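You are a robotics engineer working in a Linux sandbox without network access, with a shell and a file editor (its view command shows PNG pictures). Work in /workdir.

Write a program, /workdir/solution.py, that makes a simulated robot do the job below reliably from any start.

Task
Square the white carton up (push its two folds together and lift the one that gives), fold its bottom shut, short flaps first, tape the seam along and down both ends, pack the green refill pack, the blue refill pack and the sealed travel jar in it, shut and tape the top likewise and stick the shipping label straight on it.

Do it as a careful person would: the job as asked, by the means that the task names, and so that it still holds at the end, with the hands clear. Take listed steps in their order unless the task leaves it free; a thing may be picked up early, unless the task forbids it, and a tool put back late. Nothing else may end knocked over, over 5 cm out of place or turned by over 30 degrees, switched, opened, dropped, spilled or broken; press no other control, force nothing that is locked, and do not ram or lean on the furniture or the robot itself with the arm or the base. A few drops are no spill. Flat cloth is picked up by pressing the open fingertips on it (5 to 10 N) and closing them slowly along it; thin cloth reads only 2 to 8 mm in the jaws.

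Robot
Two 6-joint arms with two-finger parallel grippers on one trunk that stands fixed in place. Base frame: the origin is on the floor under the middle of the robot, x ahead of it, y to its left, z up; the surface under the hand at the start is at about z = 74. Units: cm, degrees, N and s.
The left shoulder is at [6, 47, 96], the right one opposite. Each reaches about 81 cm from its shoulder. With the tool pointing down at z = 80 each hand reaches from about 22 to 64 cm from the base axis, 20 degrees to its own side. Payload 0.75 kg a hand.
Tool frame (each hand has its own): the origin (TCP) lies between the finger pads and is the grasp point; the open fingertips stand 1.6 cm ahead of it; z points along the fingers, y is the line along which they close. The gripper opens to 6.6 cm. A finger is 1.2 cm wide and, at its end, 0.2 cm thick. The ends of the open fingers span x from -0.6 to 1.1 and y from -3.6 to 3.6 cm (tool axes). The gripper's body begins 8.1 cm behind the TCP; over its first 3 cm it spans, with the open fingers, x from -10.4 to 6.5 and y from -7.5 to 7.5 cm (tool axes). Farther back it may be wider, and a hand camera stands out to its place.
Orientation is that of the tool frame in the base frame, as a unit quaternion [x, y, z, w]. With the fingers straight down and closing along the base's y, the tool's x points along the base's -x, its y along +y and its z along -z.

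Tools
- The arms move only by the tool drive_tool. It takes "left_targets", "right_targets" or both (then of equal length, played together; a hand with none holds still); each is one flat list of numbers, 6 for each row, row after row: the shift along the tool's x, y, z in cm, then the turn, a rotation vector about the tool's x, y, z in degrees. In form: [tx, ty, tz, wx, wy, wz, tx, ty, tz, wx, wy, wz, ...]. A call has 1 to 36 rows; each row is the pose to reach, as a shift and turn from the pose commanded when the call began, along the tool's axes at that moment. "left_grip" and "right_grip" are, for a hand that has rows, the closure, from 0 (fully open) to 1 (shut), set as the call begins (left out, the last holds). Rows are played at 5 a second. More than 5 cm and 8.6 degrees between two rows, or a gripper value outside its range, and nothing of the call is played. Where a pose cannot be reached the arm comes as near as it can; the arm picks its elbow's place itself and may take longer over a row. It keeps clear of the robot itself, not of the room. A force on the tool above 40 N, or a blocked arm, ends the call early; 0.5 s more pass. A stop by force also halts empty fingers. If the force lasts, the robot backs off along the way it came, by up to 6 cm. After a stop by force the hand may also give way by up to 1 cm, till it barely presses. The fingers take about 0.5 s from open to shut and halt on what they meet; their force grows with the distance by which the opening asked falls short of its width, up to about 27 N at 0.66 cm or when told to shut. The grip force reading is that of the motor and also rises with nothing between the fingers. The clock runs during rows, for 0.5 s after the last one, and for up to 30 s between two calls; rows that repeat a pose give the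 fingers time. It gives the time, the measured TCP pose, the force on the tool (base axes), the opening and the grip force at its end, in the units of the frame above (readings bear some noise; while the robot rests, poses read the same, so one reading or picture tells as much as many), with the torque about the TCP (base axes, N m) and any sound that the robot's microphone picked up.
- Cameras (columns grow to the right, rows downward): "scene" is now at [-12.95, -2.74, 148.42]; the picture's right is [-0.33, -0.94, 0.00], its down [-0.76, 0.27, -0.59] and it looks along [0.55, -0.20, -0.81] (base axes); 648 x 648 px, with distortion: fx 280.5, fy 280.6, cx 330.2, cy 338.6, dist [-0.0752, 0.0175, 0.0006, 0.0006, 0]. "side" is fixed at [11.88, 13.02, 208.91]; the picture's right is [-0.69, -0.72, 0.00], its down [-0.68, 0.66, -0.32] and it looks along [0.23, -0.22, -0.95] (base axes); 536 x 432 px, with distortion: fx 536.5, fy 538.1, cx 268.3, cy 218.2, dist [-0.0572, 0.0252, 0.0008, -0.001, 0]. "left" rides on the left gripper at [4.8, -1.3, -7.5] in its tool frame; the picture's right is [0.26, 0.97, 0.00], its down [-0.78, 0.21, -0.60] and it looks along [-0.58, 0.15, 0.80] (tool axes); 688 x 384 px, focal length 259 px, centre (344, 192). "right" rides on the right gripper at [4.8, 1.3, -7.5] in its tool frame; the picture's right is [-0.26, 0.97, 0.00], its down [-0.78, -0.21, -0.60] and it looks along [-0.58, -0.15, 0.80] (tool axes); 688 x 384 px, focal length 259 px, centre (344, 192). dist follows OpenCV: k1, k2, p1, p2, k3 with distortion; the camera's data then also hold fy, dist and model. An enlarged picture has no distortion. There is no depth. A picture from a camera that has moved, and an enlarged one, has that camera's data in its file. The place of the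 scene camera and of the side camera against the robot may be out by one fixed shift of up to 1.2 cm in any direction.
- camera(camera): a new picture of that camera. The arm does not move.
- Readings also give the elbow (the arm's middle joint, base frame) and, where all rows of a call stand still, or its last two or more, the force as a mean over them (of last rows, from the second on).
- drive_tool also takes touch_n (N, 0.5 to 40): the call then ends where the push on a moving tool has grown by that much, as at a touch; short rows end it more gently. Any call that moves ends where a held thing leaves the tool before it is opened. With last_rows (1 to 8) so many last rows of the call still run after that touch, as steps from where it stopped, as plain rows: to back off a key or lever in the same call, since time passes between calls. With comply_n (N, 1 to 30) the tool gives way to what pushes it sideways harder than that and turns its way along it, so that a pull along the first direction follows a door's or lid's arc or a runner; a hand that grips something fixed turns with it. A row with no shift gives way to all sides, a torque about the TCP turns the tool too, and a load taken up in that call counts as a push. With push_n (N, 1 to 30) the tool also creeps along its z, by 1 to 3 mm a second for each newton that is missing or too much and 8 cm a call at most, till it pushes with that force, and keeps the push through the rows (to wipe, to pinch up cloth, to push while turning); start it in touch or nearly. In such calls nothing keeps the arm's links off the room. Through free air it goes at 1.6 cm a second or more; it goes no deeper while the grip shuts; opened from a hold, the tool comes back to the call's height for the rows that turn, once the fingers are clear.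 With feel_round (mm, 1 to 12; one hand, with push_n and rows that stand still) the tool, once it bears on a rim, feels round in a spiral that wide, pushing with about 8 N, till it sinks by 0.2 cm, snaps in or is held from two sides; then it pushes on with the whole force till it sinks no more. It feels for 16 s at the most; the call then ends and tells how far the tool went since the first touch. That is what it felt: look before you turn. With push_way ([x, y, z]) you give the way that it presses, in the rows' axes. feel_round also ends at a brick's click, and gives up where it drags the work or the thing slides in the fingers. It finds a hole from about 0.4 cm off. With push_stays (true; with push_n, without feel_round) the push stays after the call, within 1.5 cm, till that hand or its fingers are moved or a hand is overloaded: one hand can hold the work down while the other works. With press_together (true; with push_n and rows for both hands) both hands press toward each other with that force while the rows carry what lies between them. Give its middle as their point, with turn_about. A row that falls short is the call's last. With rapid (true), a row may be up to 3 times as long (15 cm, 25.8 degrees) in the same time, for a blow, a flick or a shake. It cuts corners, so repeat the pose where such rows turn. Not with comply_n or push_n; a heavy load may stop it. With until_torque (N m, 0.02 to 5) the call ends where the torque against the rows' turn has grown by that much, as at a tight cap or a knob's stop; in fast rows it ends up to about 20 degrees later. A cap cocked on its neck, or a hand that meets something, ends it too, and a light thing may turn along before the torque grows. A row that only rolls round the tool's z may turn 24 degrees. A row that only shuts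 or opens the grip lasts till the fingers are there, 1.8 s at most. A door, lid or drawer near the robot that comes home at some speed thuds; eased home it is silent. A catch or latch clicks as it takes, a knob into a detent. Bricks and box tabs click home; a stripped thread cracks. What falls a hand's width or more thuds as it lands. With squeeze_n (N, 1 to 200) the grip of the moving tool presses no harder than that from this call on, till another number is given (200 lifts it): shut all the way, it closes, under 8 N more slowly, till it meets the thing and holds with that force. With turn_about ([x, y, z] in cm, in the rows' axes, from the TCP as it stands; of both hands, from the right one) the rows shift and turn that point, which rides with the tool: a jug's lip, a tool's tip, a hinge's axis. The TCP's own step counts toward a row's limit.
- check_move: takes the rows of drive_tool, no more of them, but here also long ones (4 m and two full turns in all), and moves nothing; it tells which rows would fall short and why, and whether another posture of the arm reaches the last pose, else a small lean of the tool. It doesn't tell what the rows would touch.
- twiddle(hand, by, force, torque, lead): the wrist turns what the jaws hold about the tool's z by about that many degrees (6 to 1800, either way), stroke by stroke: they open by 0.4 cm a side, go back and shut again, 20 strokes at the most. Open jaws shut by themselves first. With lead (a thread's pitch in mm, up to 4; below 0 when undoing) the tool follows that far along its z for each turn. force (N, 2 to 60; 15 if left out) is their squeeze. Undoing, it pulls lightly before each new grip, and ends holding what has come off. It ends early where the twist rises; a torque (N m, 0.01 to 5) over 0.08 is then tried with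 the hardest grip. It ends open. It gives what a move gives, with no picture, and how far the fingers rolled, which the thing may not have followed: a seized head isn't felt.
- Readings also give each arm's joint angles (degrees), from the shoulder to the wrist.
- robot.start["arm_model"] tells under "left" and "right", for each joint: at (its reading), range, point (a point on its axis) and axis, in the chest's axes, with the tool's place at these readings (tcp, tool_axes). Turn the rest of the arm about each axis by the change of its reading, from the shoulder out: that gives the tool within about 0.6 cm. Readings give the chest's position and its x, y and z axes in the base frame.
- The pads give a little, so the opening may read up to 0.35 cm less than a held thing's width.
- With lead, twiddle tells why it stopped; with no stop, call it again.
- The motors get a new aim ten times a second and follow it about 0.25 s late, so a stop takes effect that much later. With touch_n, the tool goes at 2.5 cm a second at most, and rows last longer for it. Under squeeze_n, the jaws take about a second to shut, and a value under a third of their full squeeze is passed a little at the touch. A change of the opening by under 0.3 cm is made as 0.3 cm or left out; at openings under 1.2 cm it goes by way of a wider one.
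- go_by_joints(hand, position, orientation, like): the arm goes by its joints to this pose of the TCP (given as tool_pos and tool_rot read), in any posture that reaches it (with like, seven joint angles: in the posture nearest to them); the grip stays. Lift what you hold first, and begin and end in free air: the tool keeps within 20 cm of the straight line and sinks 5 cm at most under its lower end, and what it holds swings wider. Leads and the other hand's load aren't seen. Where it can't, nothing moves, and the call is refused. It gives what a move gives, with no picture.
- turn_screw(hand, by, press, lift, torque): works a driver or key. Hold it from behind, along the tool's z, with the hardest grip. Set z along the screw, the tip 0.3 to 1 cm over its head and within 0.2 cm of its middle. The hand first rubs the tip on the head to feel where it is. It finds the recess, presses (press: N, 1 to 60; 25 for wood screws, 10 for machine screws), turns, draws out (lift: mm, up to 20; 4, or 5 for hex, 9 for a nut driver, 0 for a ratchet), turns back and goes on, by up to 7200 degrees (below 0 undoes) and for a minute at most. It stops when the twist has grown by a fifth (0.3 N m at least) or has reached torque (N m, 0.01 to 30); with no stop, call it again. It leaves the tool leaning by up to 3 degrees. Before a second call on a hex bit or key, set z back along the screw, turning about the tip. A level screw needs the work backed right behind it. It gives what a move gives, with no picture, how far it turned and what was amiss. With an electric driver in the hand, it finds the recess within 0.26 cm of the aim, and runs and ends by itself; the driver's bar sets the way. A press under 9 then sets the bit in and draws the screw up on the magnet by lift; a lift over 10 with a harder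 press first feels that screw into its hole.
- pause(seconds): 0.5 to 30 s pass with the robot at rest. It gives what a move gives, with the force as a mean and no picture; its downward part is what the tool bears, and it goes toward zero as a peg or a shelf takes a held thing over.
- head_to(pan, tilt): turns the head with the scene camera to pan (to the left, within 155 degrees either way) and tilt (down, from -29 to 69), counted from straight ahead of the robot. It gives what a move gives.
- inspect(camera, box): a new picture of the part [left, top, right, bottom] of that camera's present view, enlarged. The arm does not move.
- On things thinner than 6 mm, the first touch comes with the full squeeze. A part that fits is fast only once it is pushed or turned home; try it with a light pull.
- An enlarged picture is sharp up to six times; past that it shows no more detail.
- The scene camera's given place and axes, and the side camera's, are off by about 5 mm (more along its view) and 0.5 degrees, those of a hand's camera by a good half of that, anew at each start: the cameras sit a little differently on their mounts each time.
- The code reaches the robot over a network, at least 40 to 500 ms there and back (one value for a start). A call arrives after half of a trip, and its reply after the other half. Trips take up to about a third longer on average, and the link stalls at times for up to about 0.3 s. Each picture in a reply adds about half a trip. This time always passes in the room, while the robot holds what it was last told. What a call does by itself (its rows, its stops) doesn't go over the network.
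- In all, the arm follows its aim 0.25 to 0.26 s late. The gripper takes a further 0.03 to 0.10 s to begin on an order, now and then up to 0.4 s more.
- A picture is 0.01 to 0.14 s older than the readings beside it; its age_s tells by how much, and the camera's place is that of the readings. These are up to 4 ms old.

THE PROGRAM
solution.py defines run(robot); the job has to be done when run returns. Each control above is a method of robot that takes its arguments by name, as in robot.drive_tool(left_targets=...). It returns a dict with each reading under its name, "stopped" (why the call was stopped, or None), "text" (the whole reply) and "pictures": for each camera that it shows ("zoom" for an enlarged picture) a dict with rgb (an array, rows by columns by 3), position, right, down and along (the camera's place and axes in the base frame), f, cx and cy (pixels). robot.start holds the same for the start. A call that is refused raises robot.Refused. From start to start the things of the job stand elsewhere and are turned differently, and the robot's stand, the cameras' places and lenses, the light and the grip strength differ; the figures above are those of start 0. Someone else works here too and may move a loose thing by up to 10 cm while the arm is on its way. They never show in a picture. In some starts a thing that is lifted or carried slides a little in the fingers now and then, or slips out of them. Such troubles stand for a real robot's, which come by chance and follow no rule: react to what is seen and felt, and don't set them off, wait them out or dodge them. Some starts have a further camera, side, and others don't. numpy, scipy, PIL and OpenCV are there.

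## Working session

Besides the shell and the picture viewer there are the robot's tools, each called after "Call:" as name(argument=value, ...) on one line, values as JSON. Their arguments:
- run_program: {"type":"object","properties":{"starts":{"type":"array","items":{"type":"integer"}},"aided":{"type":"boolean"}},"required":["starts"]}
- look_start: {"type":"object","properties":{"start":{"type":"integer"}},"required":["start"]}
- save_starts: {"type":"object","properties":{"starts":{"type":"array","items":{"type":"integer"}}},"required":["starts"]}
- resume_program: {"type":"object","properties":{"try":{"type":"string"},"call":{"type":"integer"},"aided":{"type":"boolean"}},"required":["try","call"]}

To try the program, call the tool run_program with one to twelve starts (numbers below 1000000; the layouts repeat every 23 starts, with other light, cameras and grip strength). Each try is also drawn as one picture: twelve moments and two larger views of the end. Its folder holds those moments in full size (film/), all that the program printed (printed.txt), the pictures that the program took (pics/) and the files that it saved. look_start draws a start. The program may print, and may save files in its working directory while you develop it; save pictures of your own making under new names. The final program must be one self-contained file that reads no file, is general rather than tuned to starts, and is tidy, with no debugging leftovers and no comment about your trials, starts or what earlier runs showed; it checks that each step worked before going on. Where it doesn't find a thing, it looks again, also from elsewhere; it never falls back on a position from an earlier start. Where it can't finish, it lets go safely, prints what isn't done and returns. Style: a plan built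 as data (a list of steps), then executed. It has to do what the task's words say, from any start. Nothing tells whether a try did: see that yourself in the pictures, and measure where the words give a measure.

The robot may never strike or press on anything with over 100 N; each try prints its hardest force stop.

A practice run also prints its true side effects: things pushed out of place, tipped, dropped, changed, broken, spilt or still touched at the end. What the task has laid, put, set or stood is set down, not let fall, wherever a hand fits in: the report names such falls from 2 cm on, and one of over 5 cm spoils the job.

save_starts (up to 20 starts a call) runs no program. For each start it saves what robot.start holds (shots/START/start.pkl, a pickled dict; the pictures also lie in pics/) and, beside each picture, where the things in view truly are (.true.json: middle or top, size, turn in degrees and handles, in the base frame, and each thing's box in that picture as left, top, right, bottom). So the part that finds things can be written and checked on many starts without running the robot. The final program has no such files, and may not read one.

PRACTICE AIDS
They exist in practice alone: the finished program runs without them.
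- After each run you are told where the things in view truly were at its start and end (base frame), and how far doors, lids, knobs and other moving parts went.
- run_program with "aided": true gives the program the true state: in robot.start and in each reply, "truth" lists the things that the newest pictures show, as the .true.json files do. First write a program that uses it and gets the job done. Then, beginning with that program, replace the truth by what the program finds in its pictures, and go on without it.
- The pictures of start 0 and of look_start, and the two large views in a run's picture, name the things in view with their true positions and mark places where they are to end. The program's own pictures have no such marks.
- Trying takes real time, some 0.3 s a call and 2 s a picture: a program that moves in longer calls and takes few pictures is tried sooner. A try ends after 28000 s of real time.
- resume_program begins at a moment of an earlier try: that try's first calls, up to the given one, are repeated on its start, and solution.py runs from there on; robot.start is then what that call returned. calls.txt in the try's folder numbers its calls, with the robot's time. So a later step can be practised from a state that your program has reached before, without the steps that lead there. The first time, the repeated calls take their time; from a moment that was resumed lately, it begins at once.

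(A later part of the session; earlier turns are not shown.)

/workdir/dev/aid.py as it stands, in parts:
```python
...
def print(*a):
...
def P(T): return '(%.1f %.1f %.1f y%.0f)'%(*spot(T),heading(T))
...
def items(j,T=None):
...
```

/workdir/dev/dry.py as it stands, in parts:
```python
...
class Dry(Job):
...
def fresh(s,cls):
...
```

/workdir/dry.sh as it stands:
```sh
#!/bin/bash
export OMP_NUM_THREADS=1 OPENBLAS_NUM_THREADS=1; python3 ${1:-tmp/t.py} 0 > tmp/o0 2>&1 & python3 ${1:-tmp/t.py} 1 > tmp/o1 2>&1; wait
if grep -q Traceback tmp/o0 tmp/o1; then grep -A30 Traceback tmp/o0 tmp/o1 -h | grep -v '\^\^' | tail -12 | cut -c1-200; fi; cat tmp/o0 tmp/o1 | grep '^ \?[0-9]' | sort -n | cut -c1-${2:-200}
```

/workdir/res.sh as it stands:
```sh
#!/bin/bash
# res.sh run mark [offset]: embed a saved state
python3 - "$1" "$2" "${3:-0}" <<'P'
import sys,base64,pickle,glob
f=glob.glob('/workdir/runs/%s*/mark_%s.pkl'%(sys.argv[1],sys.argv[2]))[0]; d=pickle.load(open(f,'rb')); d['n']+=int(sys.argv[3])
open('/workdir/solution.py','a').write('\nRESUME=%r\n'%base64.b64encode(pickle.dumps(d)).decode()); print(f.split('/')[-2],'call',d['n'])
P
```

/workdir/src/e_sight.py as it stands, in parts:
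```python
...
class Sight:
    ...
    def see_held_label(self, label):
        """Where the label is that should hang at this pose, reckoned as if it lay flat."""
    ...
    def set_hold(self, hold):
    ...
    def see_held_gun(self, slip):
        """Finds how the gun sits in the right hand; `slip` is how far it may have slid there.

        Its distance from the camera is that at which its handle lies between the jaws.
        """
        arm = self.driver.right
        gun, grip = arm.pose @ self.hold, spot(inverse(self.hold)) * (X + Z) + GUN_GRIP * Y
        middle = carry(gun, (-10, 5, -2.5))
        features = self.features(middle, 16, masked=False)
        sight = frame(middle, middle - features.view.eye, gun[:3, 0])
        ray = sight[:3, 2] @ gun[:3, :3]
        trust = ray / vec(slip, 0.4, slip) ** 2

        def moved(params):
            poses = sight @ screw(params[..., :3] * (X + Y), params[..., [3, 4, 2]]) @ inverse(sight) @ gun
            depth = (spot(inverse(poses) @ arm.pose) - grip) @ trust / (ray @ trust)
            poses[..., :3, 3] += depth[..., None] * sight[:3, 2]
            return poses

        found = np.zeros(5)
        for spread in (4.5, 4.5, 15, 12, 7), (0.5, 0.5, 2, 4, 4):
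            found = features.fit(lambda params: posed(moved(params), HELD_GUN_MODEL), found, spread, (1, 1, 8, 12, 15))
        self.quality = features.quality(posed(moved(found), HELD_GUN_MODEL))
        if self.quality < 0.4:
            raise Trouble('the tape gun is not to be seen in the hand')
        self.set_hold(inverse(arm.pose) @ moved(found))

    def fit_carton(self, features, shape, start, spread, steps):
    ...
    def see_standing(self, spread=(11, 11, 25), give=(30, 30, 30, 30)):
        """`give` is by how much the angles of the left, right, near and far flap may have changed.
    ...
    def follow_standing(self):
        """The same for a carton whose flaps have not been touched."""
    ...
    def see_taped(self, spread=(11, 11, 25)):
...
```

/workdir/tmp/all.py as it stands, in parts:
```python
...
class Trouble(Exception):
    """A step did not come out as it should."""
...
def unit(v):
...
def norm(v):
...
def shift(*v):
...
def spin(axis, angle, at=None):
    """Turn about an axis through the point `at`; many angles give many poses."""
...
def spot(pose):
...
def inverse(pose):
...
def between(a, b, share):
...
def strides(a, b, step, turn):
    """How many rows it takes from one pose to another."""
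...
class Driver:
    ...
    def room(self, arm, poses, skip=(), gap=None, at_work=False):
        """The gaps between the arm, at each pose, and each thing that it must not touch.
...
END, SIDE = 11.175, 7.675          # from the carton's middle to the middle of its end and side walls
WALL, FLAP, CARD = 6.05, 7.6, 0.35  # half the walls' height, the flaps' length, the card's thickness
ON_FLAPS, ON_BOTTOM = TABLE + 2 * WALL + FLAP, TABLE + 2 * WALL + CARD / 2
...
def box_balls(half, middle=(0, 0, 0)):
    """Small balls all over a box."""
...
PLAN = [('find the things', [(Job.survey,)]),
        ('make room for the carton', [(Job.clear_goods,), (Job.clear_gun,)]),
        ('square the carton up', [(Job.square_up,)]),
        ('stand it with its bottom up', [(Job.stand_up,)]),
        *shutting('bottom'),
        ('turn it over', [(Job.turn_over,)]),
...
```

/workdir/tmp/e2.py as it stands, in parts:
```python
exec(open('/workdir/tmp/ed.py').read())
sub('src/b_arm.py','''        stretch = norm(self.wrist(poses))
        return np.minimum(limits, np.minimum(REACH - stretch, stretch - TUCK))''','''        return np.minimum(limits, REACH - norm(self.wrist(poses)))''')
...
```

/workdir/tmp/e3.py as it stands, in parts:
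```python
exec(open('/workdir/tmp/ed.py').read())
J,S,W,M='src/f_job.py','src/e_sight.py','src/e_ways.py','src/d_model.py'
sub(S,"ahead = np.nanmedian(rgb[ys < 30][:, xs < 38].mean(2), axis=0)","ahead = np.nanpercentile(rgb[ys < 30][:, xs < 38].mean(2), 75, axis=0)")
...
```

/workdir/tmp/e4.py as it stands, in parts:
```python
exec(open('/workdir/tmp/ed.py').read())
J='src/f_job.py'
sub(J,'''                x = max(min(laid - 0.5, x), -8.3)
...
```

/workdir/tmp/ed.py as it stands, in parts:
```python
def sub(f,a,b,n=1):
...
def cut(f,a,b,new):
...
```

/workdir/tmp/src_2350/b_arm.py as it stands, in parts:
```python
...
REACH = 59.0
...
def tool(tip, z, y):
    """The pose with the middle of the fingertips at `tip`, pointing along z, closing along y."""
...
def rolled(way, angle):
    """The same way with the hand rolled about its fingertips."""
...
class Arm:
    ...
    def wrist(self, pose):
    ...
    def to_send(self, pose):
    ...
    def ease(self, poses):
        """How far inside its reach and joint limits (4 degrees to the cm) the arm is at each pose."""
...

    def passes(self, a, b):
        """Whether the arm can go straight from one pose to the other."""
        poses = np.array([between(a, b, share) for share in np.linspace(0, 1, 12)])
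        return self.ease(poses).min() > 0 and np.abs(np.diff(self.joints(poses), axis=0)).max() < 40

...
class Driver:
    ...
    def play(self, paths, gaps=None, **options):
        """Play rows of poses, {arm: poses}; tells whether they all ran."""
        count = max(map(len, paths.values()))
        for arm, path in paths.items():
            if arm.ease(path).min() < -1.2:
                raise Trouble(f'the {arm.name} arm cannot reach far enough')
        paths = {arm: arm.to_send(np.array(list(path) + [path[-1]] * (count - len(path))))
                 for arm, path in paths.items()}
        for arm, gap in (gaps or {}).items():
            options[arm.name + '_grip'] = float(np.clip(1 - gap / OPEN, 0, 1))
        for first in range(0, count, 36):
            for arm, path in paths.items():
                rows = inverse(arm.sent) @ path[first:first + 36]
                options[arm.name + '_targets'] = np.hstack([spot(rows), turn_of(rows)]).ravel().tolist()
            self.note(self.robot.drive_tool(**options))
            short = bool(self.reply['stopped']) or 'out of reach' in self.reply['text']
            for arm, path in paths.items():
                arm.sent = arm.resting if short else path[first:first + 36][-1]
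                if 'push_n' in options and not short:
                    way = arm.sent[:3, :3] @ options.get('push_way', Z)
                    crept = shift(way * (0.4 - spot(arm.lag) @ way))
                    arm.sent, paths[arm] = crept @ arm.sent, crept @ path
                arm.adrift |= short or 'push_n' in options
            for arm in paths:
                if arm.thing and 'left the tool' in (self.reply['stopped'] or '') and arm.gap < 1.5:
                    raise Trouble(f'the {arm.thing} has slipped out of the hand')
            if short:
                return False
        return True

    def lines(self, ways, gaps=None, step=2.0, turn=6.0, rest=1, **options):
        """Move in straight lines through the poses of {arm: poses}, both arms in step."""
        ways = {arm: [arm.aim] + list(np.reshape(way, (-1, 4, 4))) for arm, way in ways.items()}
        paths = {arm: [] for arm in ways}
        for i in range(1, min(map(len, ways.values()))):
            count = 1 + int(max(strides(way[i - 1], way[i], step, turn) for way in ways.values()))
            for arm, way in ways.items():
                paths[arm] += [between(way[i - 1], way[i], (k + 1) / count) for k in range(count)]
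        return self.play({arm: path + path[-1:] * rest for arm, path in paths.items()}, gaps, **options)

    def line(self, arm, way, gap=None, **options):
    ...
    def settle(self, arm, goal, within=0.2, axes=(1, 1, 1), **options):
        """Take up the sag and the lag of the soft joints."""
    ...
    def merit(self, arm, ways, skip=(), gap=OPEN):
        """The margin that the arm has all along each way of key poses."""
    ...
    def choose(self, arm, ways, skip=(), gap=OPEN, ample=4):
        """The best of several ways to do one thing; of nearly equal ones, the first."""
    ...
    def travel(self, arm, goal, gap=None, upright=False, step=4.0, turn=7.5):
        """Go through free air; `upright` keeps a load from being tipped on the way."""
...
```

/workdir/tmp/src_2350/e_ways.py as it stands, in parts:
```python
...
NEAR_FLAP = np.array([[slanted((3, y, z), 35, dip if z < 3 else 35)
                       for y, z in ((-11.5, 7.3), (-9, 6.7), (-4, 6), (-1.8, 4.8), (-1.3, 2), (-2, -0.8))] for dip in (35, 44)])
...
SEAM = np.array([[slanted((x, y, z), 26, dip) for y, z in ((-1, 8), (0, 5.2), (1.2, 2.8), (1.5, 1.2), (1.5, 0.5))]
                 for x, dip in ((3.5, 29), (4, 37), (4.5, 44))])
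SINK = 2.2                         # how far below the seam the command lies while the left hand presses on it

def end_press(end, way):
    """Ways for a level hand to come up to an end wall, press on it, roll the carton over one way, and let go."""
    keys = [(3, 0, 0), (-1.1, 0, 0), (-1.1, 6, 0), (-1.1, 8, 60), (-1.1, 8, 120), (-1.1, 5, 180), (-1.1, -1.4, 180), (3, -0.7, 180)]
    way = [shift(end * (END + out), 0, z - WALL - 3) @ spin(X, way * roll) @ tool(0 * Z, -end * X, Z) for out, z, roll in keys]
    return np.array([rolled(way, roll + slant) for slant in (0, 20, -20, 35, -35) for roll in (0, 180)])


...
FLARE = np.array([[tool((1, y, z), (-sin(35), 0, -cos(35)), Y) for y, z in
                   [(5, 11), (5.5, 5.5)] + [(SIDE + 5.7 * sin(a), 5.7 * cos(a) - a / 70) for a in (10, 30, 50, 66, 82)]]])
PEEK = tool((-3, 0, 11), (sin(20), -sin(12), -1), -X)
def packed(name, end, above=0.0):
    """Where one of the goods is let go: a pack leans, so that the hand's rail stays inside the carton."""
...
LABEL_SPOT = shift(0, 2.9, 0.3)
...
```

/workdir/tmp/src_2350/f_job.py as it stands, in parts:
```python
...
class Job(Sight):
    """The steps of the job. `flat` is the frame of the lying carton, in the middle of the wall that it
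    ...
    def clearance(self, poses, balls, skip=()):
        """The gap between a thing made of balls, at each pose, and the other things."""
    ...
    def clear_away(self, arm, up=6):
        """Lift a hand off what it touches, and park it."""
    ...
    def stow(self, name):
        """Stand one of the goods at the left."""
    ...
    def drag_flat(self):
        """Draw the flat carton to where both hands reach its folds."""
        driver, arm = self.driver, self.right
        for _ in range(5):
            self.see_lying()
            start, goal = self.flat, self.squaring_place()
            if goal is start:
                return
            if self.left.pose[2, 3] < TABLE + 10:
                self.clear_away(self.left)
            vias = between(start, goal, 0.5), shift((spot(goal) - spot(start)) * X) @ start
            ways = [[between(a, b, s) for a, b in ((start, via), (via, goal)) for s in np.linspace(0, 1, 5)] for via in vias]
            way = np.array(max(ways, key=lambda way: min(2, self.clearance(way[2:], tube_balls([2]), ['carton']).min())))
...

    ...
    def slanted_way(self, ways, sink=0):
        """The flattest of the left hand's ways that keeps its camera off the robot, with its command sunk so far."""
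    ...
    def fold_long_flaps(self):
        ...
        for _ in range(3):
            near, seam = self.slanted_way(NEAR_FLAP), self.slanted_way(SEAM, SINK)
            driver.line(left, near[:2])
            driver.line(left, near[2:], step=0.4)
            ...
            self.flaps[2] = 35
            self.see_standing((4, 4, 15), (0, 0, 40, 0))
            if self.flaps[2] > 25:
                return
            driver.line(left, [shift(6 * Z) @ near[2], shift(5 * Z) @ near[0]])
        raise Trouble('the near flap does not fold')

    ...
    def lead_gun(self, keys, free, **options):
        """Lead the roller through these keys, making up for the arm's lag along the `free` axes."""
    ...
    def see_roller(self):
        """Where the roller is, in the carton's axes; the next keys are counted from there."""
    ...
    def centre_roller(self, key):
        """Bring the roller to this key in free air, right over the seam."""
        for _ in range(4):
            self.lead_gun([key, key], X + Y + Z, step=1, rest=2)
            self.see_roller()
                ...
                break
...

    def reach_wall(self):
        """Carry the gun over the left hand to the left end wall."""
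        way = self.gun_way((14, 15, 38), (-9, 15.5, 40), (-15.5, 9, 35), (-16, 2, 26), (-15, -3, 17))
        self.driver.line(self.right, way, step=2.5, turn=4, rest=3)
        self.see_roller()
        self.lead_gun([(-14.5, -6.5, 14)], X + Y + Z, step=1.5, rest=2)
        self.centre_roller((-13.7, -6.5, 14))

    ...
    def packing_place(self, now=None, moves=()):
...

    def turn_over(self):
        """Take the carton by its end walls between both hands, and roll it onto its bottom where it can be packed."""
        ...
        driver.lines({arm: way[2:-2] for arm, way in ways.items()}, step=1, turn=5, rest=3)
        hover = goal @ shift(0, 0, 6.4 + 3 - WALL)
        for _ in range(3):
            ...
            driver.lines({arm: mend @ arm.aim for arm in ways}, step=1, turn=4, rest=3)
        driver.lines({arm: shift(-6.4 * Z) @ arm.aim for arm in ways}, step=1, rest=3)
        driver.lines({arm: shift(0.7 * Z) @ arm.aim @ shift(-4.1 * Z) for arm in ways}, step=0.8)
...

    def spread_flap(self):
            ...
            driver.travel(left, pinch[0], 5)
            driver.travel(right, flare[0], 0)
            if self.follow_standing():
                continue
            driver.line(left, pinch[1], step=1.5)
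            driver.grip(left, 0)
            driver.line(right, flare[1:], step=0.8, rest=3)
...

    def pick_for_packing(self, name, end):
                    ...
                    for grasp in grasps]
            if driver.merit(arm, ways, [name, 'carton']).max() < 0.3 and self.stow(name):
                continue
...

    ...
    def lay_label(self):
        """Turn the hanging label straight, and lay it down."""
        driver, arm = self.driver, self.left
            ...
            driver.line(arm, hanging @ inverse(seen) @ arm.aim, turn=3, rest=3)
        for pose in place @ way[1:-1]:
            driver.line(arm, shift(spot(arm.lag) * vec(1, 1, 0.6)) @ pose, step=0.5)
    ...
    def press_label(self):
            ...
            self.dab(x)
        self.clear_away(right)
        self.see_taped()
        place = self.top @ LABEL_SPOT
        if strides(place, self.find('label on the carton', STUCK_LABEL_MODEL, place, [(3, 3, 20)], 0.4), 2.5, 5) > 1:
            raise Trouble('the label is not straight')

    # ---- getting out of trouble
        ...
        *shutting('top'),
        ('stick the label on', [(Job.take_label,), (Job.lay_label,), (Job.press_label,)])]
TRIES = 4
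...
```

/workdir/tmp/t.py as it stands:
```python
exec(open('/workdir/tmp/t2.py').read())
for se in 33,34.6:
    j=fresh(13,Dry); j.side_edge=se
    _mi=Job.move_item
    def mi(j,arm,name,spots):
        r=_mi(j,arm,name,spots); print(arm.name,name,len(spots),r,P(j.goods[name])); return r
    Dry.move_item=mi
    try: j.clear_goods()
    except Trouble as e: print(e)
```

```bash
cd /workdir && cat > tmp/e1.py <<'EOF'
exec(open('/workdir/tmp/ed.py').read())
J='src/f_job.py'
# gun hidden
sub('src/e_sight.py','''        Its distance from the camera is that at which its handle lies between the jaws.
''','''        Its distance from the camera is that at which its handle lies between the jaws. Beside the left
        wall the left forearm may hide its nose; then the last hold is kept.
''')
sub('src/e_sight.py','''        if self.quality < 0.4:
            raise Trouble('the tape gun is not to be seen in the hand')
        self.set_hold(inverse(arm.pose) @ moved(found))
''','''        x, _, z = spot(inverse(self.top) @ gun)
        hidden = x < -8.5 and z < 0
        if self.quality > (0.62 if hidden else 0.4):
            self.set_hold(inverse(arm.pose) @ moved(found))
        elif not hidden or self.quality < 0.2:
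            raise Trouble('the tape gun is not to be seen in the hand')
''')
sub(J,'''(-16, 2, 26), (-15, -3, 17))
        self.driver.line(self.right, way, step=2.5, turn=4, rest=3)
        self.see_roller()
        self.lead_gun([(-14.5, -6.5, 14)], X + Y + Z, step=1.5, rest=2)
''','''(-16, 2, 26), (-15.5, 0.5, 18))
        self.driver.line(self.right, way, step=2.5, turn=4, rest=3)
        for key in (-15, -3, 17), (-14.5, -6.5, 14):
            self.see_roller()
            self.lead_gun([key], X + Y + Z, step=1.5, rest=2)
''')
# reach
sub('src/b_arm.py','''    def passes(self, a, b):''','''    def drawn_in(self, poses):
        """Poses that lie a little out of reach, moved toward the shoulder."""
        poses = np.array(poses)
        wrists = self.wrist(poses)
        poses[:, :3, 3] -= unit(wrists) * np.clip(norm(wrists) - REACH - 1, 0, 2)[:, None]
        return poses

    def passes(self, a, b):''')
sub('src/b_arm.py','''        for arm, path in paths.items():
            if arm.ease(path).min() < -1.2:
                raise Trouble(f'the {arm.name} arm cannot reach far enough')
        paths = {arm: arm.to_send(np.array(list(path) + [path[-1]] * (count - len(path))))
                 for arm, path in paths.items()}
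''','''        paths = {arm: arm.drawn_in(list(path) + [path[-1]] * (count - len(path))) for arm, path in paths.items()}
        for arm, path in paths.items():
            if arm.ease(path).min() < -1.2:
                raise Trouble(f'the {arm.name} arm cannot reach far enough')
            paths[arm] = arm.to_send(path)
''')
# near flap
sub(J,'''            near, seam = self.slanted_way(NEAR_FLAP), self.slanted_way(SEAM, SINK)
''','''            near, seam, bent = self.slanted_way(NEAR_FLAP), self.slanted_way(SEAM, SINK), self.flaps[2] > 30
''')
sub(J,'''            self.see_standing((4, 4, 15), (0, 0, 40, 0))
            if self.flaps[2] > 25:
                return
            driver.line(left, [shift(6 * Z) @ near[2], shift(5 * Z) @ near[0]])
''','''            self.see_standing((4, 4, 15), (0, 0, 0 if bent else 40, 0))
            if self.flaps[2] > 25:
                return
            driver.line(left, [shift(6 * Z) @ near[2], shift(5 * Z) @ near[0], near[0]])
            self.see_standing((4, 4, 15), (0, 0, 60, 0))
''')
# stow once
sub(J,'''        for _ in range(5):
            ways = [[shift(z * Z) @ self.goods[name]''','''        for attempt in range(6):
            ways = [[shift(z * Z) @ self.goods[name]''')
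sub(J,"if driver.merit(arm, ways, [name, 'carton']).max() < 0.3 and self.stow(name):","if attempt % 2 == 0 and driver.merit(arm, ways, [name, 'carton']).max() < 0.3 and self.stow(name):")
# flare
sub('src/e_ways.py',"[(5, 11), (5.5, 5.5)]","[(3, 11), (3.5, 5.5)]")
sub(J,'''            driver.travel(right, flare[0], 0)
            if self.follow_standing():
''','''            driver.travel(right, flare[0], 0)
            for arm, way in (left, pinch), (right, flare):
                driver.settle(arm, way[0], 0.6)
            if self.follow_standing():
''')
# label
cut(J,'''        for _ in range(4):
            hanging = shift(''','''        for pose in place @ way[1:-1]:''','''        hanging = shift(spot(arm.pose - place @ way[0]) * Z) @ place @ shift(2, 0, 8.5)
        seen = self.see_held_label(hanging)
        if self.quality > 0.45 and strides(seen, hanging, 2.5, 9) > 1:
            place = hanging @ inverse(seen) @ place
            driver.line(arm, hanging @ inverse(seen) @ arm.aim, turn=3, rest=3)
''')
sub(J,'"""Turn the hanging label straight, and lay it down."""','"""Lay the hanging label down; if it has slid in the fingers, turn it straight first."""')
sub(J,'''        self.clear_away(right)
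        self.see_taped()
        place = self.top @ LABEL_SPOT
''','''        self.clear_away(right)

    def check_label(self):
        self.see_taped()
        place = self.top @ LABEL_SPOT
''')
sub(J,"(Job.press_label,)])]","(Job.press_label,)]),\n        ('have the label sit straight', [(Job.check_label,)])]")
sub(J,"2.5, 5) > 1:\n            raise Trouble('the label is not straight')","3.5, 7) > 1:\n            raise Trouble('the label is not straight')")
# turn over
sub('src/e_ways.py','''def end_press(end, way):
    """Ways for a level hand to come up to an end wall, press on it, roll the carton over one way, and let go."""
    keys = [(3, 0, 0), (-1.1, 0, 0), (-1.1, 6, 0), (-1.1, 8, 60), (-1.1, 8, 120), (-1.1, 5, 180), (-1.1, -1.4, 180), (3, -0.7, 180)]
    way = [shift(end * (END + out), 0, z - WALL - 3) @ spin(X, way * roll) @ tool(0 * Z, -end * X, Z) for out, z, roll in keys]
    return np.array([rolled(way, roll + slant) for slant in (0, 20, -20, 35, -35) for roll in (0, 180)])
''','''def rolling(way, lift):
    """The axis about which the carton is rolled over one way, from before it is taken till it is let go."""
    keys = [(0, 0), (0, 0), (lift, 0), (lift + 2, 60), (lift + 2, 120), (lift - 1, 180), (-1.4, 180), (-0.7, 180)]
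    return np.array([shift(0, 0, z - WALL - 3) @ spin(X, way * roll) for z, roll in keys])


def end_press(end):
    """Ways for a level hand, about that axis, to come up to an end wall, press on it and let go."""
    way = [tool(end * (END + out) * X, -end * X, Z) for out in (3, *[-1.1] * 6, 3)]
    return np.array([rolled(way, roll + slant) for slant in (0, 20, -20, 35, -35) for roll in (0, 180)])
''')
cut(J,'''    def turn_over(self):''','''            for arm, way in ways.items():
                driver.travel(arm, way[0], 4)''','''    def rolling_ways(self, goal):
        """The hands' ways that roll the carton over to this place clear of all else, and how high they lift it."""
        tops = [between(self.top, shift(0, 0, ON_FLAPS - ON_BOTTOM) @ goal, share) for share in (0, 0, 0, 0.3, 0.7, 1, 1, 1)]
        carton, options = box_balls((END, SIDE, 9.8), (0, 0, -0.8)), []
        for lift, way in product((6, 8, 10), (1, -1)):
            axes = tops @ rolling(way, lift)
            swept = [between(a, b, share) for a, b in zip(axes[2:5], axes[3:6]) for share in np.linspace(0, 1, 7)]
            ways = {arm: axes @ end_press(-arm.side) for arm in self.driver.arms}
            reach = min(self.driver.merit(arm, ways[arm], ['carton'], 4).max() for arm in ways)
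            options.append((min(reach, self.clearance(swept, carton, ['carton']).min() - 3, 2) - lift / 10, ways, lift))
        _, ways, lift = max(options, key=lambda option: option[0])
        return {arm: self.driver.choose(arm, ways[arm], ['carton'], 4) for arm in ways}, lift + 0.4

    def turn_over(self):
        """Take the carton by its end walls between both hands, and roll it onto its bottom where it can be packed."""
        driver = self.driver
        if self.top[2, 3] < ON_BOTTOM + 1:
            return self.see_standing()
        letting_go = shift(0, 0, ON_FLAPS - ON_BOTTOM) @ rolling(1, 0)
        goal = self.packing_place(moves=[(arm, (letting_go @ end_press(-arm.side))[:, -2:]) for arm in driver.arms])
        for _ in range(4):
            self.see_taped()
            ways, height = self.rolling_ways(goal)
''')
sub(J,"hover = goal @ shift(0, 0, 6.4 + 3 - WALL)","hover = goal @ shift(0, 0, height + 3 - WALL)")
sub(J,"shift(-6.4 * Z) @ arm.aim","shift(-height * Z) @ arm.aim")
EOF
cat tmp/ed.py; python3 tmp/e1.py; grep -n "def lay_label" -A22 src/f_job.py; cat tmp/t5.py; sed -n 60,140p dev/dry.py
```

```text
def sub(f,a,b,n=1):
    f='/workdir/'+f; s=open(f).read(); assert s.count(a)>=1,(f,a); open(f,'w').write(s.replace(a,b) if n==0 else s.replace(a,b,n))
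def cut(f,a,b,new):
    f='/workdir/'+f; s=open(f).read(); i=s.index(a); k=s.index(b,i+1) if b else len(s); open(f,'w').write(s[:i]+new+s[k:])
932:    def lay_label(self):
933-        """Lay the hanging label down; if it has slid in the fingers, turn it straight first."""
934-        driver, arm = self.driver, self.left
935-        for _ in range(4):
936-            if not self.see_taped():
937-                break
938-            driver.line(arm, self.top @ LABEL_SPOT @ label_pinch(self.swing, 2, 11))
939-        place, way = self.top @ LABEL_SPOT, label_laying(self.swing)
940-        driver.settle(arm, place @ way[0], 0.2)
941-        hanging = shift(spot(arm.pose - place @ way[0]) * Z) @ place @ shift(2, 0, 8.5)
942-        seen = self.see_held_label(hanging)
943-        if self.quality > 0.45 and strides(seen, hanging, 2.5, 9) > 1:
944-            place = hanging @ inverse(seen) @ place
945-            driver.line(arm, hanging @ inverse(seen) @ arm.aim, turn=3, rest=3)
946-        for pose in place @ way[1:-1]:
947-            driver.line(arm, shift(spot(arm.lag) * vec(1, 1, 0.6)) @ pose, step=0.5)
948-
949-    def dab(self, x):
950-        """Press on the label with both fingertips of the right hand."""
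951-        driver, arm, place = self.driver, self.right, self.top @ LABEL_SPOT
952-        above, on = driver.choose(arm, either(place @ [dabbing(x, z) for z in (3.5, 0)]), ['carton'], 4)
953-        driver.travel(arm, above, 4)
954-        driver.line(arm, shift(spot(arm.lag) * (X + Y)) @ on, step=0.8)
exec(open('/workdir/tmp/t2.py').read())
import os
def names(d,skip): return ['plat','front','trunk','shR','shL']+[n for n,bs in d.blocks.items() if n not in skip for b in bs]+['table']
_st=Job.station
def station(j,places,merit,moves,wish,now=None,skip=(),enough=1.2):
    r=_st(j,places,merit,moves,wish,now,skip,enough); out=[]; d=j.driver
    m=merit(r[None])[0]
    if m<1: out.append('own %.1f'%m)
    for k,(arm,ways) in enumerate(moves):
        w=r@np.asarray(ways); ms=d.merit(arm,w,['carton',*skip]); b=w[np.argmax(ms)]
        if ms.max()<1:
            g=d.room(arm,b,['carton',*skip],OPEN,True).min(0); e=arm.ease(b)
            out.append('%d%s:'%(k,arm.name[0])+','.join(['%s%.1f'%(n[:5],x) for n,x in zip(names(d,['carton',*skip]),g) if x<1]+(['ease%.1f@%d r%.0f'%(e.min(),e.argmin(),norm(arm.wrist(b[e.argmin()])))] if e.min()<1 else [])))
    c=sys._getframe(1).f_code.co_name; c=sys._getframe(2).f_code.co_name if c=='standing_place' else c
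    j.notes=getattr(j,'notes',{}); j.notes[c[:5]+("%d"%r[2,3])]="%s %s"%(P(r)," ".join(out)) if out or (c[:5]=="closi" and r[2,3]<90) else ""
    return r
Dry.station=station
def _cg(j):
    Job.clear_gun(j); j.moved="gun%.0f"%(j.gun[1,3]-j.gun_home[1,3])
Dry.clear_gun=_cg
STEPS=[(a[0].__name__,*a[1:]) for t,acts in PLAN[1:] for a in acts]
for s in [s for s in eval(os.environ.get('S','range(23)'))][int(sys.argv[1])::2]:
    j=fresh(s,Dry); err=''; j.home=j.gun
    for name,*a in STEPS:
        try: getattr(j,name)(*a)
        except Trouble as e:
            err=' !!%s%s: %s %s'%(name,a,e,[f.lineno for f in traceback.extract_tb(e.__traceback__)[1:]]); pickle.dump({k:v for k,v in j.__dict__.items() if k not in('eye',)},open('/workdir/tmp/fail%d.pkl'%s,'wb')); break
    print("%2d e%.0f lab(%.0f %.0f)"%(s,j.edge,*spot(j.label)[:2]),getattr(j,"moved",""),'; '.join(k+' '+v for k,v in getattr(j,'notes',{}).items() if v),err,flush=True)
    def open_folds(j,h):
        Job.open_folds(j,h); j.shear=max(j.shear,25); j.set_lying(j.flat,j.shear)
    def see_roller(j):
        r=Job.see_roller(j); return r
    def take(j,arm,name,grasp):
        j.driver.robot.hold[arm.name]=2*GOODS[name][1]-.15
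        try: return Job.take(j,arm,name,grasp)
        finally: j.driver.robot.hold[arm.name]=0
    def stand_up(j):
        j.driver.robot.hold['right']=.3; Job.stand_up(j); j.driver.robot.hold['right']=0
sys.path.insert(0,'/workdir/dev'); import lay
GUNS={0:(67.5,-66.2,-11),1:(60.8,-60.1,10),2:(55.8,-60.4,10),3:(57.8,-54.2,18),4:(64.1,-62.5,-4),5:(60,-58.5,-5),6:(70.4,-69,-5),7:(58.3,-59.2,7),8:(64.4,-56.5,20),9:(60.2,-62.7,23),10:(50.3,-54.7,20),11:(67.8,-63.1,-8),12:(55.6,-54.9,11),13:(65.7,-64.2,12),14:(56.3,-51.7,24),15:(59.8,-64.9,1),16:(62.5,-48.6,25),17:(66.9,-61.8,9),18:(51.6,-41.9,25),21:(72,-65.6,24),22:(64.4,-53.2,6)}
EDGES=[25.5,25.4,22,22,22,22,24.7,22,21.5,22,22,25.4,22,29.8,21.5,22,25.3,29.8,22.6,22,22.6,29.8,25.4]
def fresh(s,cls):
    T=lay.truth(s); st=pickle.load(open('/workdir/shots/%d/start.pkl'%s,'rb')); j=cls.__new__(cls)
    d=j.driver=Driver(Stub({'left':frame((22,52,108),-Z,Y),'right':frame((22,-70,108),-Z,Y)})); j.left,j.right=d.arms; j.goods={}; j.stands=False; j.shear=2; j.flaps=np.zeros(4)
    for a in d.arms: a.adrift=False
    e=j.eye=Eye.__new__(Eye); e.fix=np.zeros(6); e.whole=View(st['pictures']['scene'],e.fix); e.look=lambda *a:e.whole; j.edge=EDGES[s]; j.side_edge=[43,42,46,43,47,43,40,50,50,40,50,49,49,33,56,39,50,44,54,40,39,38,51][s]
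    for n,t in zip(('green pack','blue pack'),[t for n,t in T.items() if n.startswith('refill')]): j.set_item(n,level(*t['centre'],t['yaw']))
    j.set_item('jar',level(*T['sealed travel jar']['centre'],0)); t=T['shipping label']; j.set_label(level(*t['centre'],wrap(t['yaw']+90,180)))
    if 'white carton' not in T: t=T['white carton back wall'] if 'white carton back wall' in T else None; y=T['white carton inside']['yaw']; T['white carton']=dict(centre=vec(*T['white carton inside']['top'])+5.5*vec(cos(y+90),sin(y+90),0),yaw=y)
    t=T['white carton']; j.set_lying(level(*t['centre'][:2],74,t['yaw']),2)
    if 'blue tape gun' in T: t=T['blue tape gun']; j.gun=level(*t['handles'][0][:2],74+GUN_HEIGHT,t['yaw'])@shift(23.15,-3.8,0)
    else: j.gun=level(*GUNS[s][:2],76.9,GUNS[s][2])
    j.set_gun(j.gun); j.gun_home=j.gun
    far=carry(j.flat,[(-END,14,0),(26,14,0)]); d.blocks['leaflet']=[(shift(max(min(far[:,0].max()+1,62),j.edge+38),far[:,1].mean(),TABLE)@spin(Y,15)@shift(15,0,14),vec(15,26,14))]
    return j
def dryrun(starts,steps,cls=Dry):
    for s in starts:
        j=fresh(s,cls); out='%2d e%.0f'%(s,j.edge); t0=time.time()
        for name,*a in steps:
            j.margin=None
            try: getattr(j,name)(*a)
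            except Trouble as e:
                tb=traceback.extract_tb(e.__traceback__); out+=' !!%s%s: %s %s'%(name,a,e,[f.lineno for f in tb[1:]]); pickle.dump({k:v for k,v in j.__dict__.items() if k not in('eye',)},open('/workdir/tmp/fail%d.pkl'%s,'wb')); break
            if j.margin is not None: out+=' %s m%.1f'%(name[:5],j.margin)
        print(out,'t%.0f cpu%.0f'%(j.driver.robot.t,time.time()-t0),flush=True)
_route=Driver.route
def route_(d,arm,goal,gap,upright,*a):
    d.last=(arm,goal,gap,upright); return _route(d,arm,goal,gap,upright,*a)
Driver.route=route_
def fail(s):
    j=Dry.__new__(Dry); j.__dict__.update(pickle.load(open('/workdir/tmp/fail%d.pkl'%s,'rb'))); return j
```

```bash
cd /workdir && python3 - <<'EOF'
s=open('/workdir/tmp/t5.py').read()
s=s.replace("STEPS=[","""def _rw(j,goal):
    ways,h=Job.rolling_ways(j,goal); w=ways[j.right]; tops=[between(j.top,shift(0,0,ON_FLAPS-ON_BOTTOM)@goal,share) for share in (0,0,0,0.3,0.7,1,1,1)]; o=[]
    for lift in (6,h-.4):
      for way in (1,-1):
        axes=tops@rolling(way,lift); swept=[between(a,b,share) for a,b in zip(axes[2:5],axes[3:6]) for share in np.linspace(0,1,7)]
        o.append('%.1f/%.1f'%(j.clearance(swept,box_balls((END,SIDE,9.8),(0,0,-0.8)),['carton']).min(),min(j.driver.merit(a,axes@end_press(-a.side),['carton'],4).max() for a in j.driver.arms)))
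    j.moved+=' roll%.0f %s'%(h,' '.join(o)); return ways,h
Dry.rolling_ways=_rw
STEPS=[""")
open('/workdir/tmp/t5.py','w').write(s)
EOF
time ./dry.sh tmp/t5.py 260
```

```text
 0 e26 lab(55 3) gun0 roll6 6.1/1.5 6.5/1.5 6.1/1.5 6.5/1.5 squar74 (40.0 -17.0 74.0 y-80) own 0.7 4r:plat0.8; closi93 (34.0 -13.0 93.7 y-90) 0l:ease0.8@0 r58 1r:ease0.8@0 r58; closi86 (32.5 -11.5 86.3 y-90) own 0.8 0l:ease0.3@0 r59 1r:plat0.8,front0.4 5r:ease
 1 e25 lab(55 9) gun0 roll6 6.6/1.5 6.8/1.5 6.6/1.5 6.8/1.5 squar74 (36.9 -14.0 74.0 y-90) own 0.7 4r:plat0.7; closi93 (33.9 -13.0 93.7 y-90) 0l:ease0.8@0 r58 1r:ease0.8@0 r58; closi86 (32.4 -11.5 86.3 y-90) own 0.8 0l:ease0.3@0 r59 1r:plat0.7,front0.4 5r:ease
 2 e22 lab(50 9) gun-8 roll6 5.1/1.7 4.4/1.7 5.1/1.7 4.4/1.7 squar74 (40.0 -17.5 74.0 y-90) own 0.4 4r:plat0.9; closi86 (33.5 -13.0 86.3 y-90) 0l:plat0.8,front0.5,ease0.6@0 r58 5r:ease0.4@0 r59 
 3 e22 lab(52 11) gun0 roll10 2.9/1.7 2.2/1.6 4.5/1.7 4.5/1.6 squar74 (36.5 -9.0 74.0 y-62) own -0.2 1r:gun-0.1; closi86 (33.5 -13.0 86.3 y-90) 0l:plat0.8,front0.5,ease0.6@0 r58 5r:ease0.4@0 r59 
 4 e22 lab(47 14) gun0 roll10 3.5/1.7 2.5/1.5 4.9/1.7 4.9/1.5 squar74 (41.8 -15.2 74.0 y-83) 0l:label0.3,ease0.9@0 r47 1r:gun0.6; closi86 (33.5 -13.0 86.3 y-90) 0l:plat0.8,front0.5,ease0.6@0 r58 5r:ease0.4@0 r59 
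 5 e22 lab(58 10) gun0 roll6 7.0/1.6 4.6/1.6 7.0/1.6 4.6/1.6 closi86 (33.5 -13.0 86.3 y-90) 0l:plat0.8,front0.5,ease0.6@0 r58 5r:ease0.4@0 r59 
 6 e25 lab(53 3) gun0 roll10 3.5/1.7 2.7/-0.8 5.1/1.7 5.1/-0.8 squar74 (39.2 -25.0 74.0 y-92) 0l:label0.8 4r:plat0.7,front0.7,shR0.6; closi93 (33.2 -13.0 93.7 y-90) 0l:ease0.9@0 r58; closi86 (33.2 -13.0 86.3 y-90) 0l:plat0.6,front0.3,ease0.6@0 r58 1r:front0.9 
 7 e22 lab(47 9) gun-16 roll10 3.6/1.7 2.7/1.7 5.3/1.7 5.3/1.7 squar74 (39.5 -26.0 74.0 y-96) 0l:ease1.0@0 r57 4r:plat0.7,front0.8; closi86 (33.5 -13.0 86.3 y-90) 0l:plat0.8,front0.5,ease0.6@0 r58 5r:ease0.4@0 r59 
 8 e22 lab(47 15) gun0 roll10 3.9/1.7 2.9/1.7 5.2/1.7 5.2/1.7 squar74 (39.0 -17.0 74.0 y-83) 0l:feede0.8 1r:gun0.5 4r:plat0.7; closi86 (30.0 -10.0 86.3 y-85) own 1.0 0l:plat0.4,ease0.9@0 r58 5r:ease0.4@0 r59 
 9 e22 lab(53 6) gun-8 roll8 6.6/1.6 4.7/3.8 6.8/1.6 5.3/3.8 squar74 (42.5 -25.0 74.0 y-88) 0l:feede0.7,label0.7,ease0.6@1 r54 4r:plat0.7; closi86 (33.5 -13.0 86.3 y-90) 0l:plat0.8,front0.5,ease0.6@0 r58 5r:ease0.4@0 r59 
10 e22 lab(43 11) gun-16 roll6 2.1/-0.7 1.5/-1.3 2.1/-0.7 1.5/-1.3 squar74 (39.5 -21.0 74.0 y-75) own 0.8 1r:gun0.8 4r:shR0.8; packi86 (29.0 0.5 86.3 y-85) own 0.4 0l:ease0.5@2 r58; closi86 (33.5 -13.0 86.3 y-90) 0l:plat0.8,front0.5,ease0.6@0 r58 5r:ease0.4@0 
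11 e25 lab(55 11) gun-16 roll6 6.7/1.5 6.1/1.5 6.7/1.5 6.1/1.5 squar74 (38.4 -25.0 74.0 y-58) own 0.7 0l:ease0.8@1 r51; closi93 (33.9 -13.0 93.7 y-90) 0l:ease0.8@0 r58 1r:ease0.8@0 r58; closi86 (32.4 -11.5 86.3 y-90) own 0.8 0l:ease0.3@0 r59 1r:plat0.7,front0.
12 e22 lab(50 14) gun-8 roll6 5.1/1.7 4.4/1.7 5.1/1.7 4.4/1.7 squar74 (40.0 -12.5 74.0 y-90) own 0.4; closi86 (33.5 -13.0 86.3 y-90) 0l:plat0.8,front0.5,ease0.6@0 r58 5r:ease0.4@0 r59 
13 e30 lab(63 -5) gun0 roll8 3.1/0.8 3.1/-0.6 4.8/0.8 4.8/-0.6 closi93 (35.3 -13.0 93.7 y-90) own 0.2 0l:ease0.5@0 r58 1r:ease0.3@0 r59 5r:ease0.6@0 r58; packi86 (39.8 6.5 86.3 y-110) own 0.6; closi86 (36.8 -16.0 86.3 y-95) own 0.4 0l:ease0.3@0 r59 1r:plat0.6,
14 e22 lab(56 14) gun0 roll6 4.6/1.7 3.9/1.7 4.6/1.7 3.9/1.7 closi86 (30.0 -10.0 86.3 y-85) own 1.0 0l:plat0.4,ease0.9@0 r58 5r:ease0.4@0 r59 
15 e22 lab(57 2) gun0 roll8 5.6/0.0 4.4/1.6 6.4/0.0 5.1/1.6 closi86 (33.5 -13.0 86.3 y-90) 0l:plat0.8,front0.5,ease0.6@0 r58 5r:ease0.4@0 r59 
16 e25 lab(58 15) gun0 roll6 8.3/1.5 7.2/1.5 8.3/1.5 7.2/1.5 closi93 (33.8 -13.0 93.7 y-90) 0l:ease0.8@0 r58 1r:ease0.9@0 r58; closi86 (32.3 -11.5 86.3 y-90) own 0.8 0l:ease0.4@0 r59 1r:plat0.6,front0.3 5r:ease0.8@0 r58 
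17 e30 lab(60 8) gun0 roll6 5.5/0.6 4.3/-0.8 5.5/0.6 4.3/-0.8 closi93 (35.3 -13.0 93.7 y-90) own 0.2 0l:ease0.5@0 r58 1r:ease0.3@0 r59 5r:ease0.6@0 r58; packi86 (39.8 6.5 86.3 y-110) own 0.6; closi86 (36.8 -16.0 86.3 y-95) own 0.4 0l:ease0.3@0 r59 1r:plat0.6,f
18 e23 lab(47 12) gun-24 roll6 3.4/-0.4 2.3/-1.2 3.4/-0.4 2.3/-1.2 squar74 (38.6 -18.0 74.0 y-80) 1r:gun0.5 4r:plat0.7,shR0.6; closi86 (32.6 -11.5 86.3 y-90) 0l:ease0.3@0 r59 1r:plat0.9,front0.5 5r:ease0.5@0 r58 
19 e22 lab(49 -3) gun-8 roll10 3.2/0.8 2.4/1.6 4.7/0.8 4.7/1.6 squar74 (41.0 -28.0 74.0 y-88) own 0.1 0l:label0.3,ease0.2@2 r51 4r:plat0.7; closi86 (33.5 -13.0 86.3 y-90) 0l:plat0.8,front0.5,ease0.6@0 r58 5r:ease0.4@0 r59 
20 e23 lab(42 -0) gun-8 roll10 0.2/1.5 1.2/1.5 3.0/1.5 2.9/1.5 squar74 (38.6 -25.0 74.0 y-76) own 0.1 0l:ease0.1@1 r51 4r:plat0.1,front0.3; closi93 (29.6 -13.0 93.7 y-90) own 0.7; packi86 (28.1 0.5 86.3 y-90) own 0.2; closi86 (29.6 -10.0 86.3 y-85) own 0.4 0l:
21 e30 lab(56 0) gun0 roll6 5.5/-0.6 5.4/1.0 5.5/-0.6 5.4/1.0 closi93 (35.3 -13.0 93.7 y-90) own 0.2 0l:ease0.5@0 r58 1r:ease0.3@0 r59 5r:ease0.6@0 r58; packi86 (36.8 5.0 86.3 y-95) own 0.4; closi86 (36.8 -16.0 86.3 y-95) own 0.4 0l:ease0.3@0 r59 1r:plat0.6,fr
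22 e25 lab(54 15) gun0 roll10 2.5/1.6 1.7/1.7 4.2/1.6 4.2/1.7 squar74 (35.4 -11.0 74.0 y-85) 4r:plat0.7,front0.7; closi93 (33.9 -13.0 93.7 y-90) 0l:ease0.8@0 r58 1r:ease0.8@0 r58; closi86 (32.4 -11.5 86.3 y-90) own 0.8 0l:ease0.3@0 r59 1r:plat0.7,front0.4 5r:e
real	5m8.259s
user	9m28.094s
sys	0m8.313s
```

```bash
cd /workdir && grep -h '!!' tmp/o0 tmp/o1 | sed 's/.*!!/!!/' ; cat > tmp/t6.py <<'EOF'
exec(open('/workdir/tmp/t2.py').read())
import os
def names(d,skip): return ['plat','front','trunk','shR','shL']+[n for n,bs in d.blocks.items() if n not in skip for b in bs]+['table']
def _rw(j,goal):
    ways,h=Job.rolling_ways(j,goal); d=j.driver
    for arm,w in ways.items():
        g=d.room(arm,w,['carton'],4,True); print(j.s,P(j.top),P(goal),h,arm.name,'ease',arm.ease(w),[(n,k,round(float(x),1)) for n,x,k in zip(names(d,['carton']),g.min(0),g.argmin(0)) if x<1.4])
    raise Trouble('x')
Dry.rolling_ways=_rw
STEPS=[(a[0].__name__,*a[1:]) for t,acts in PLAN[1:] for a in acts]
for s in [10,18][int(sys.argv[1])::2]:
    j=fresh(s,Dry); j.s=s
    try:
        for name,*a in STEPS: getattr(j,name)(*a)
    except Trouble: pass
EOF
./dry.sh tmp/t6.py 260
```

```text
10 (30.5 -13.0 93.7 y-90) (29.0 0.5 86.3 y-85) 6.4 left ease [ 6.5  6.   8.6 10.  10.5  9.5  6.3  6.7] [('blue pack', np.int64(7), -1.0)]
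10 (30.5 -13.0 93.7 y-90) (29.0 0.5 86.3 y-85) 6.4 right ease [ 7.2  7.2  8.8  9.3 10.7  9.4  6.2  6.7] [('gun', np.int64(0), 0.9)]
18 (31.1 -13.0 93.7 y-90) (31.1 3.5 86.3 y-90) 6.4 left ease [ 6.4  5.9  8.4 10.  10.8  9.8  6.3  6.8] []
18 (31.1 -13.0 93.7 y-90) (31.1 3.5 86.3 y-90) 6.4 right ease [ 7.3  7.3  9.1  9.4 11.   9.2  6.   6.6] [('gun', np.int64(0), -0.5)]
```

```bash
cd /workdir && cat dev/s1.py dv.sh && ./dv.sh dev/s1.py && python3 -m pyflakes solution.py 2>/dev/null | head
```

```text
LOUD=()
QUIET=1
#!/bin/bash
# dv.sh steps.py [run mark]
cat src/[a-f]*.py dev/aid.py "$1" > solution.py; python3 -m py_compile solution.py || exit
[ -n "$2" ] && ./res.sh $2 $3
exit 0
```

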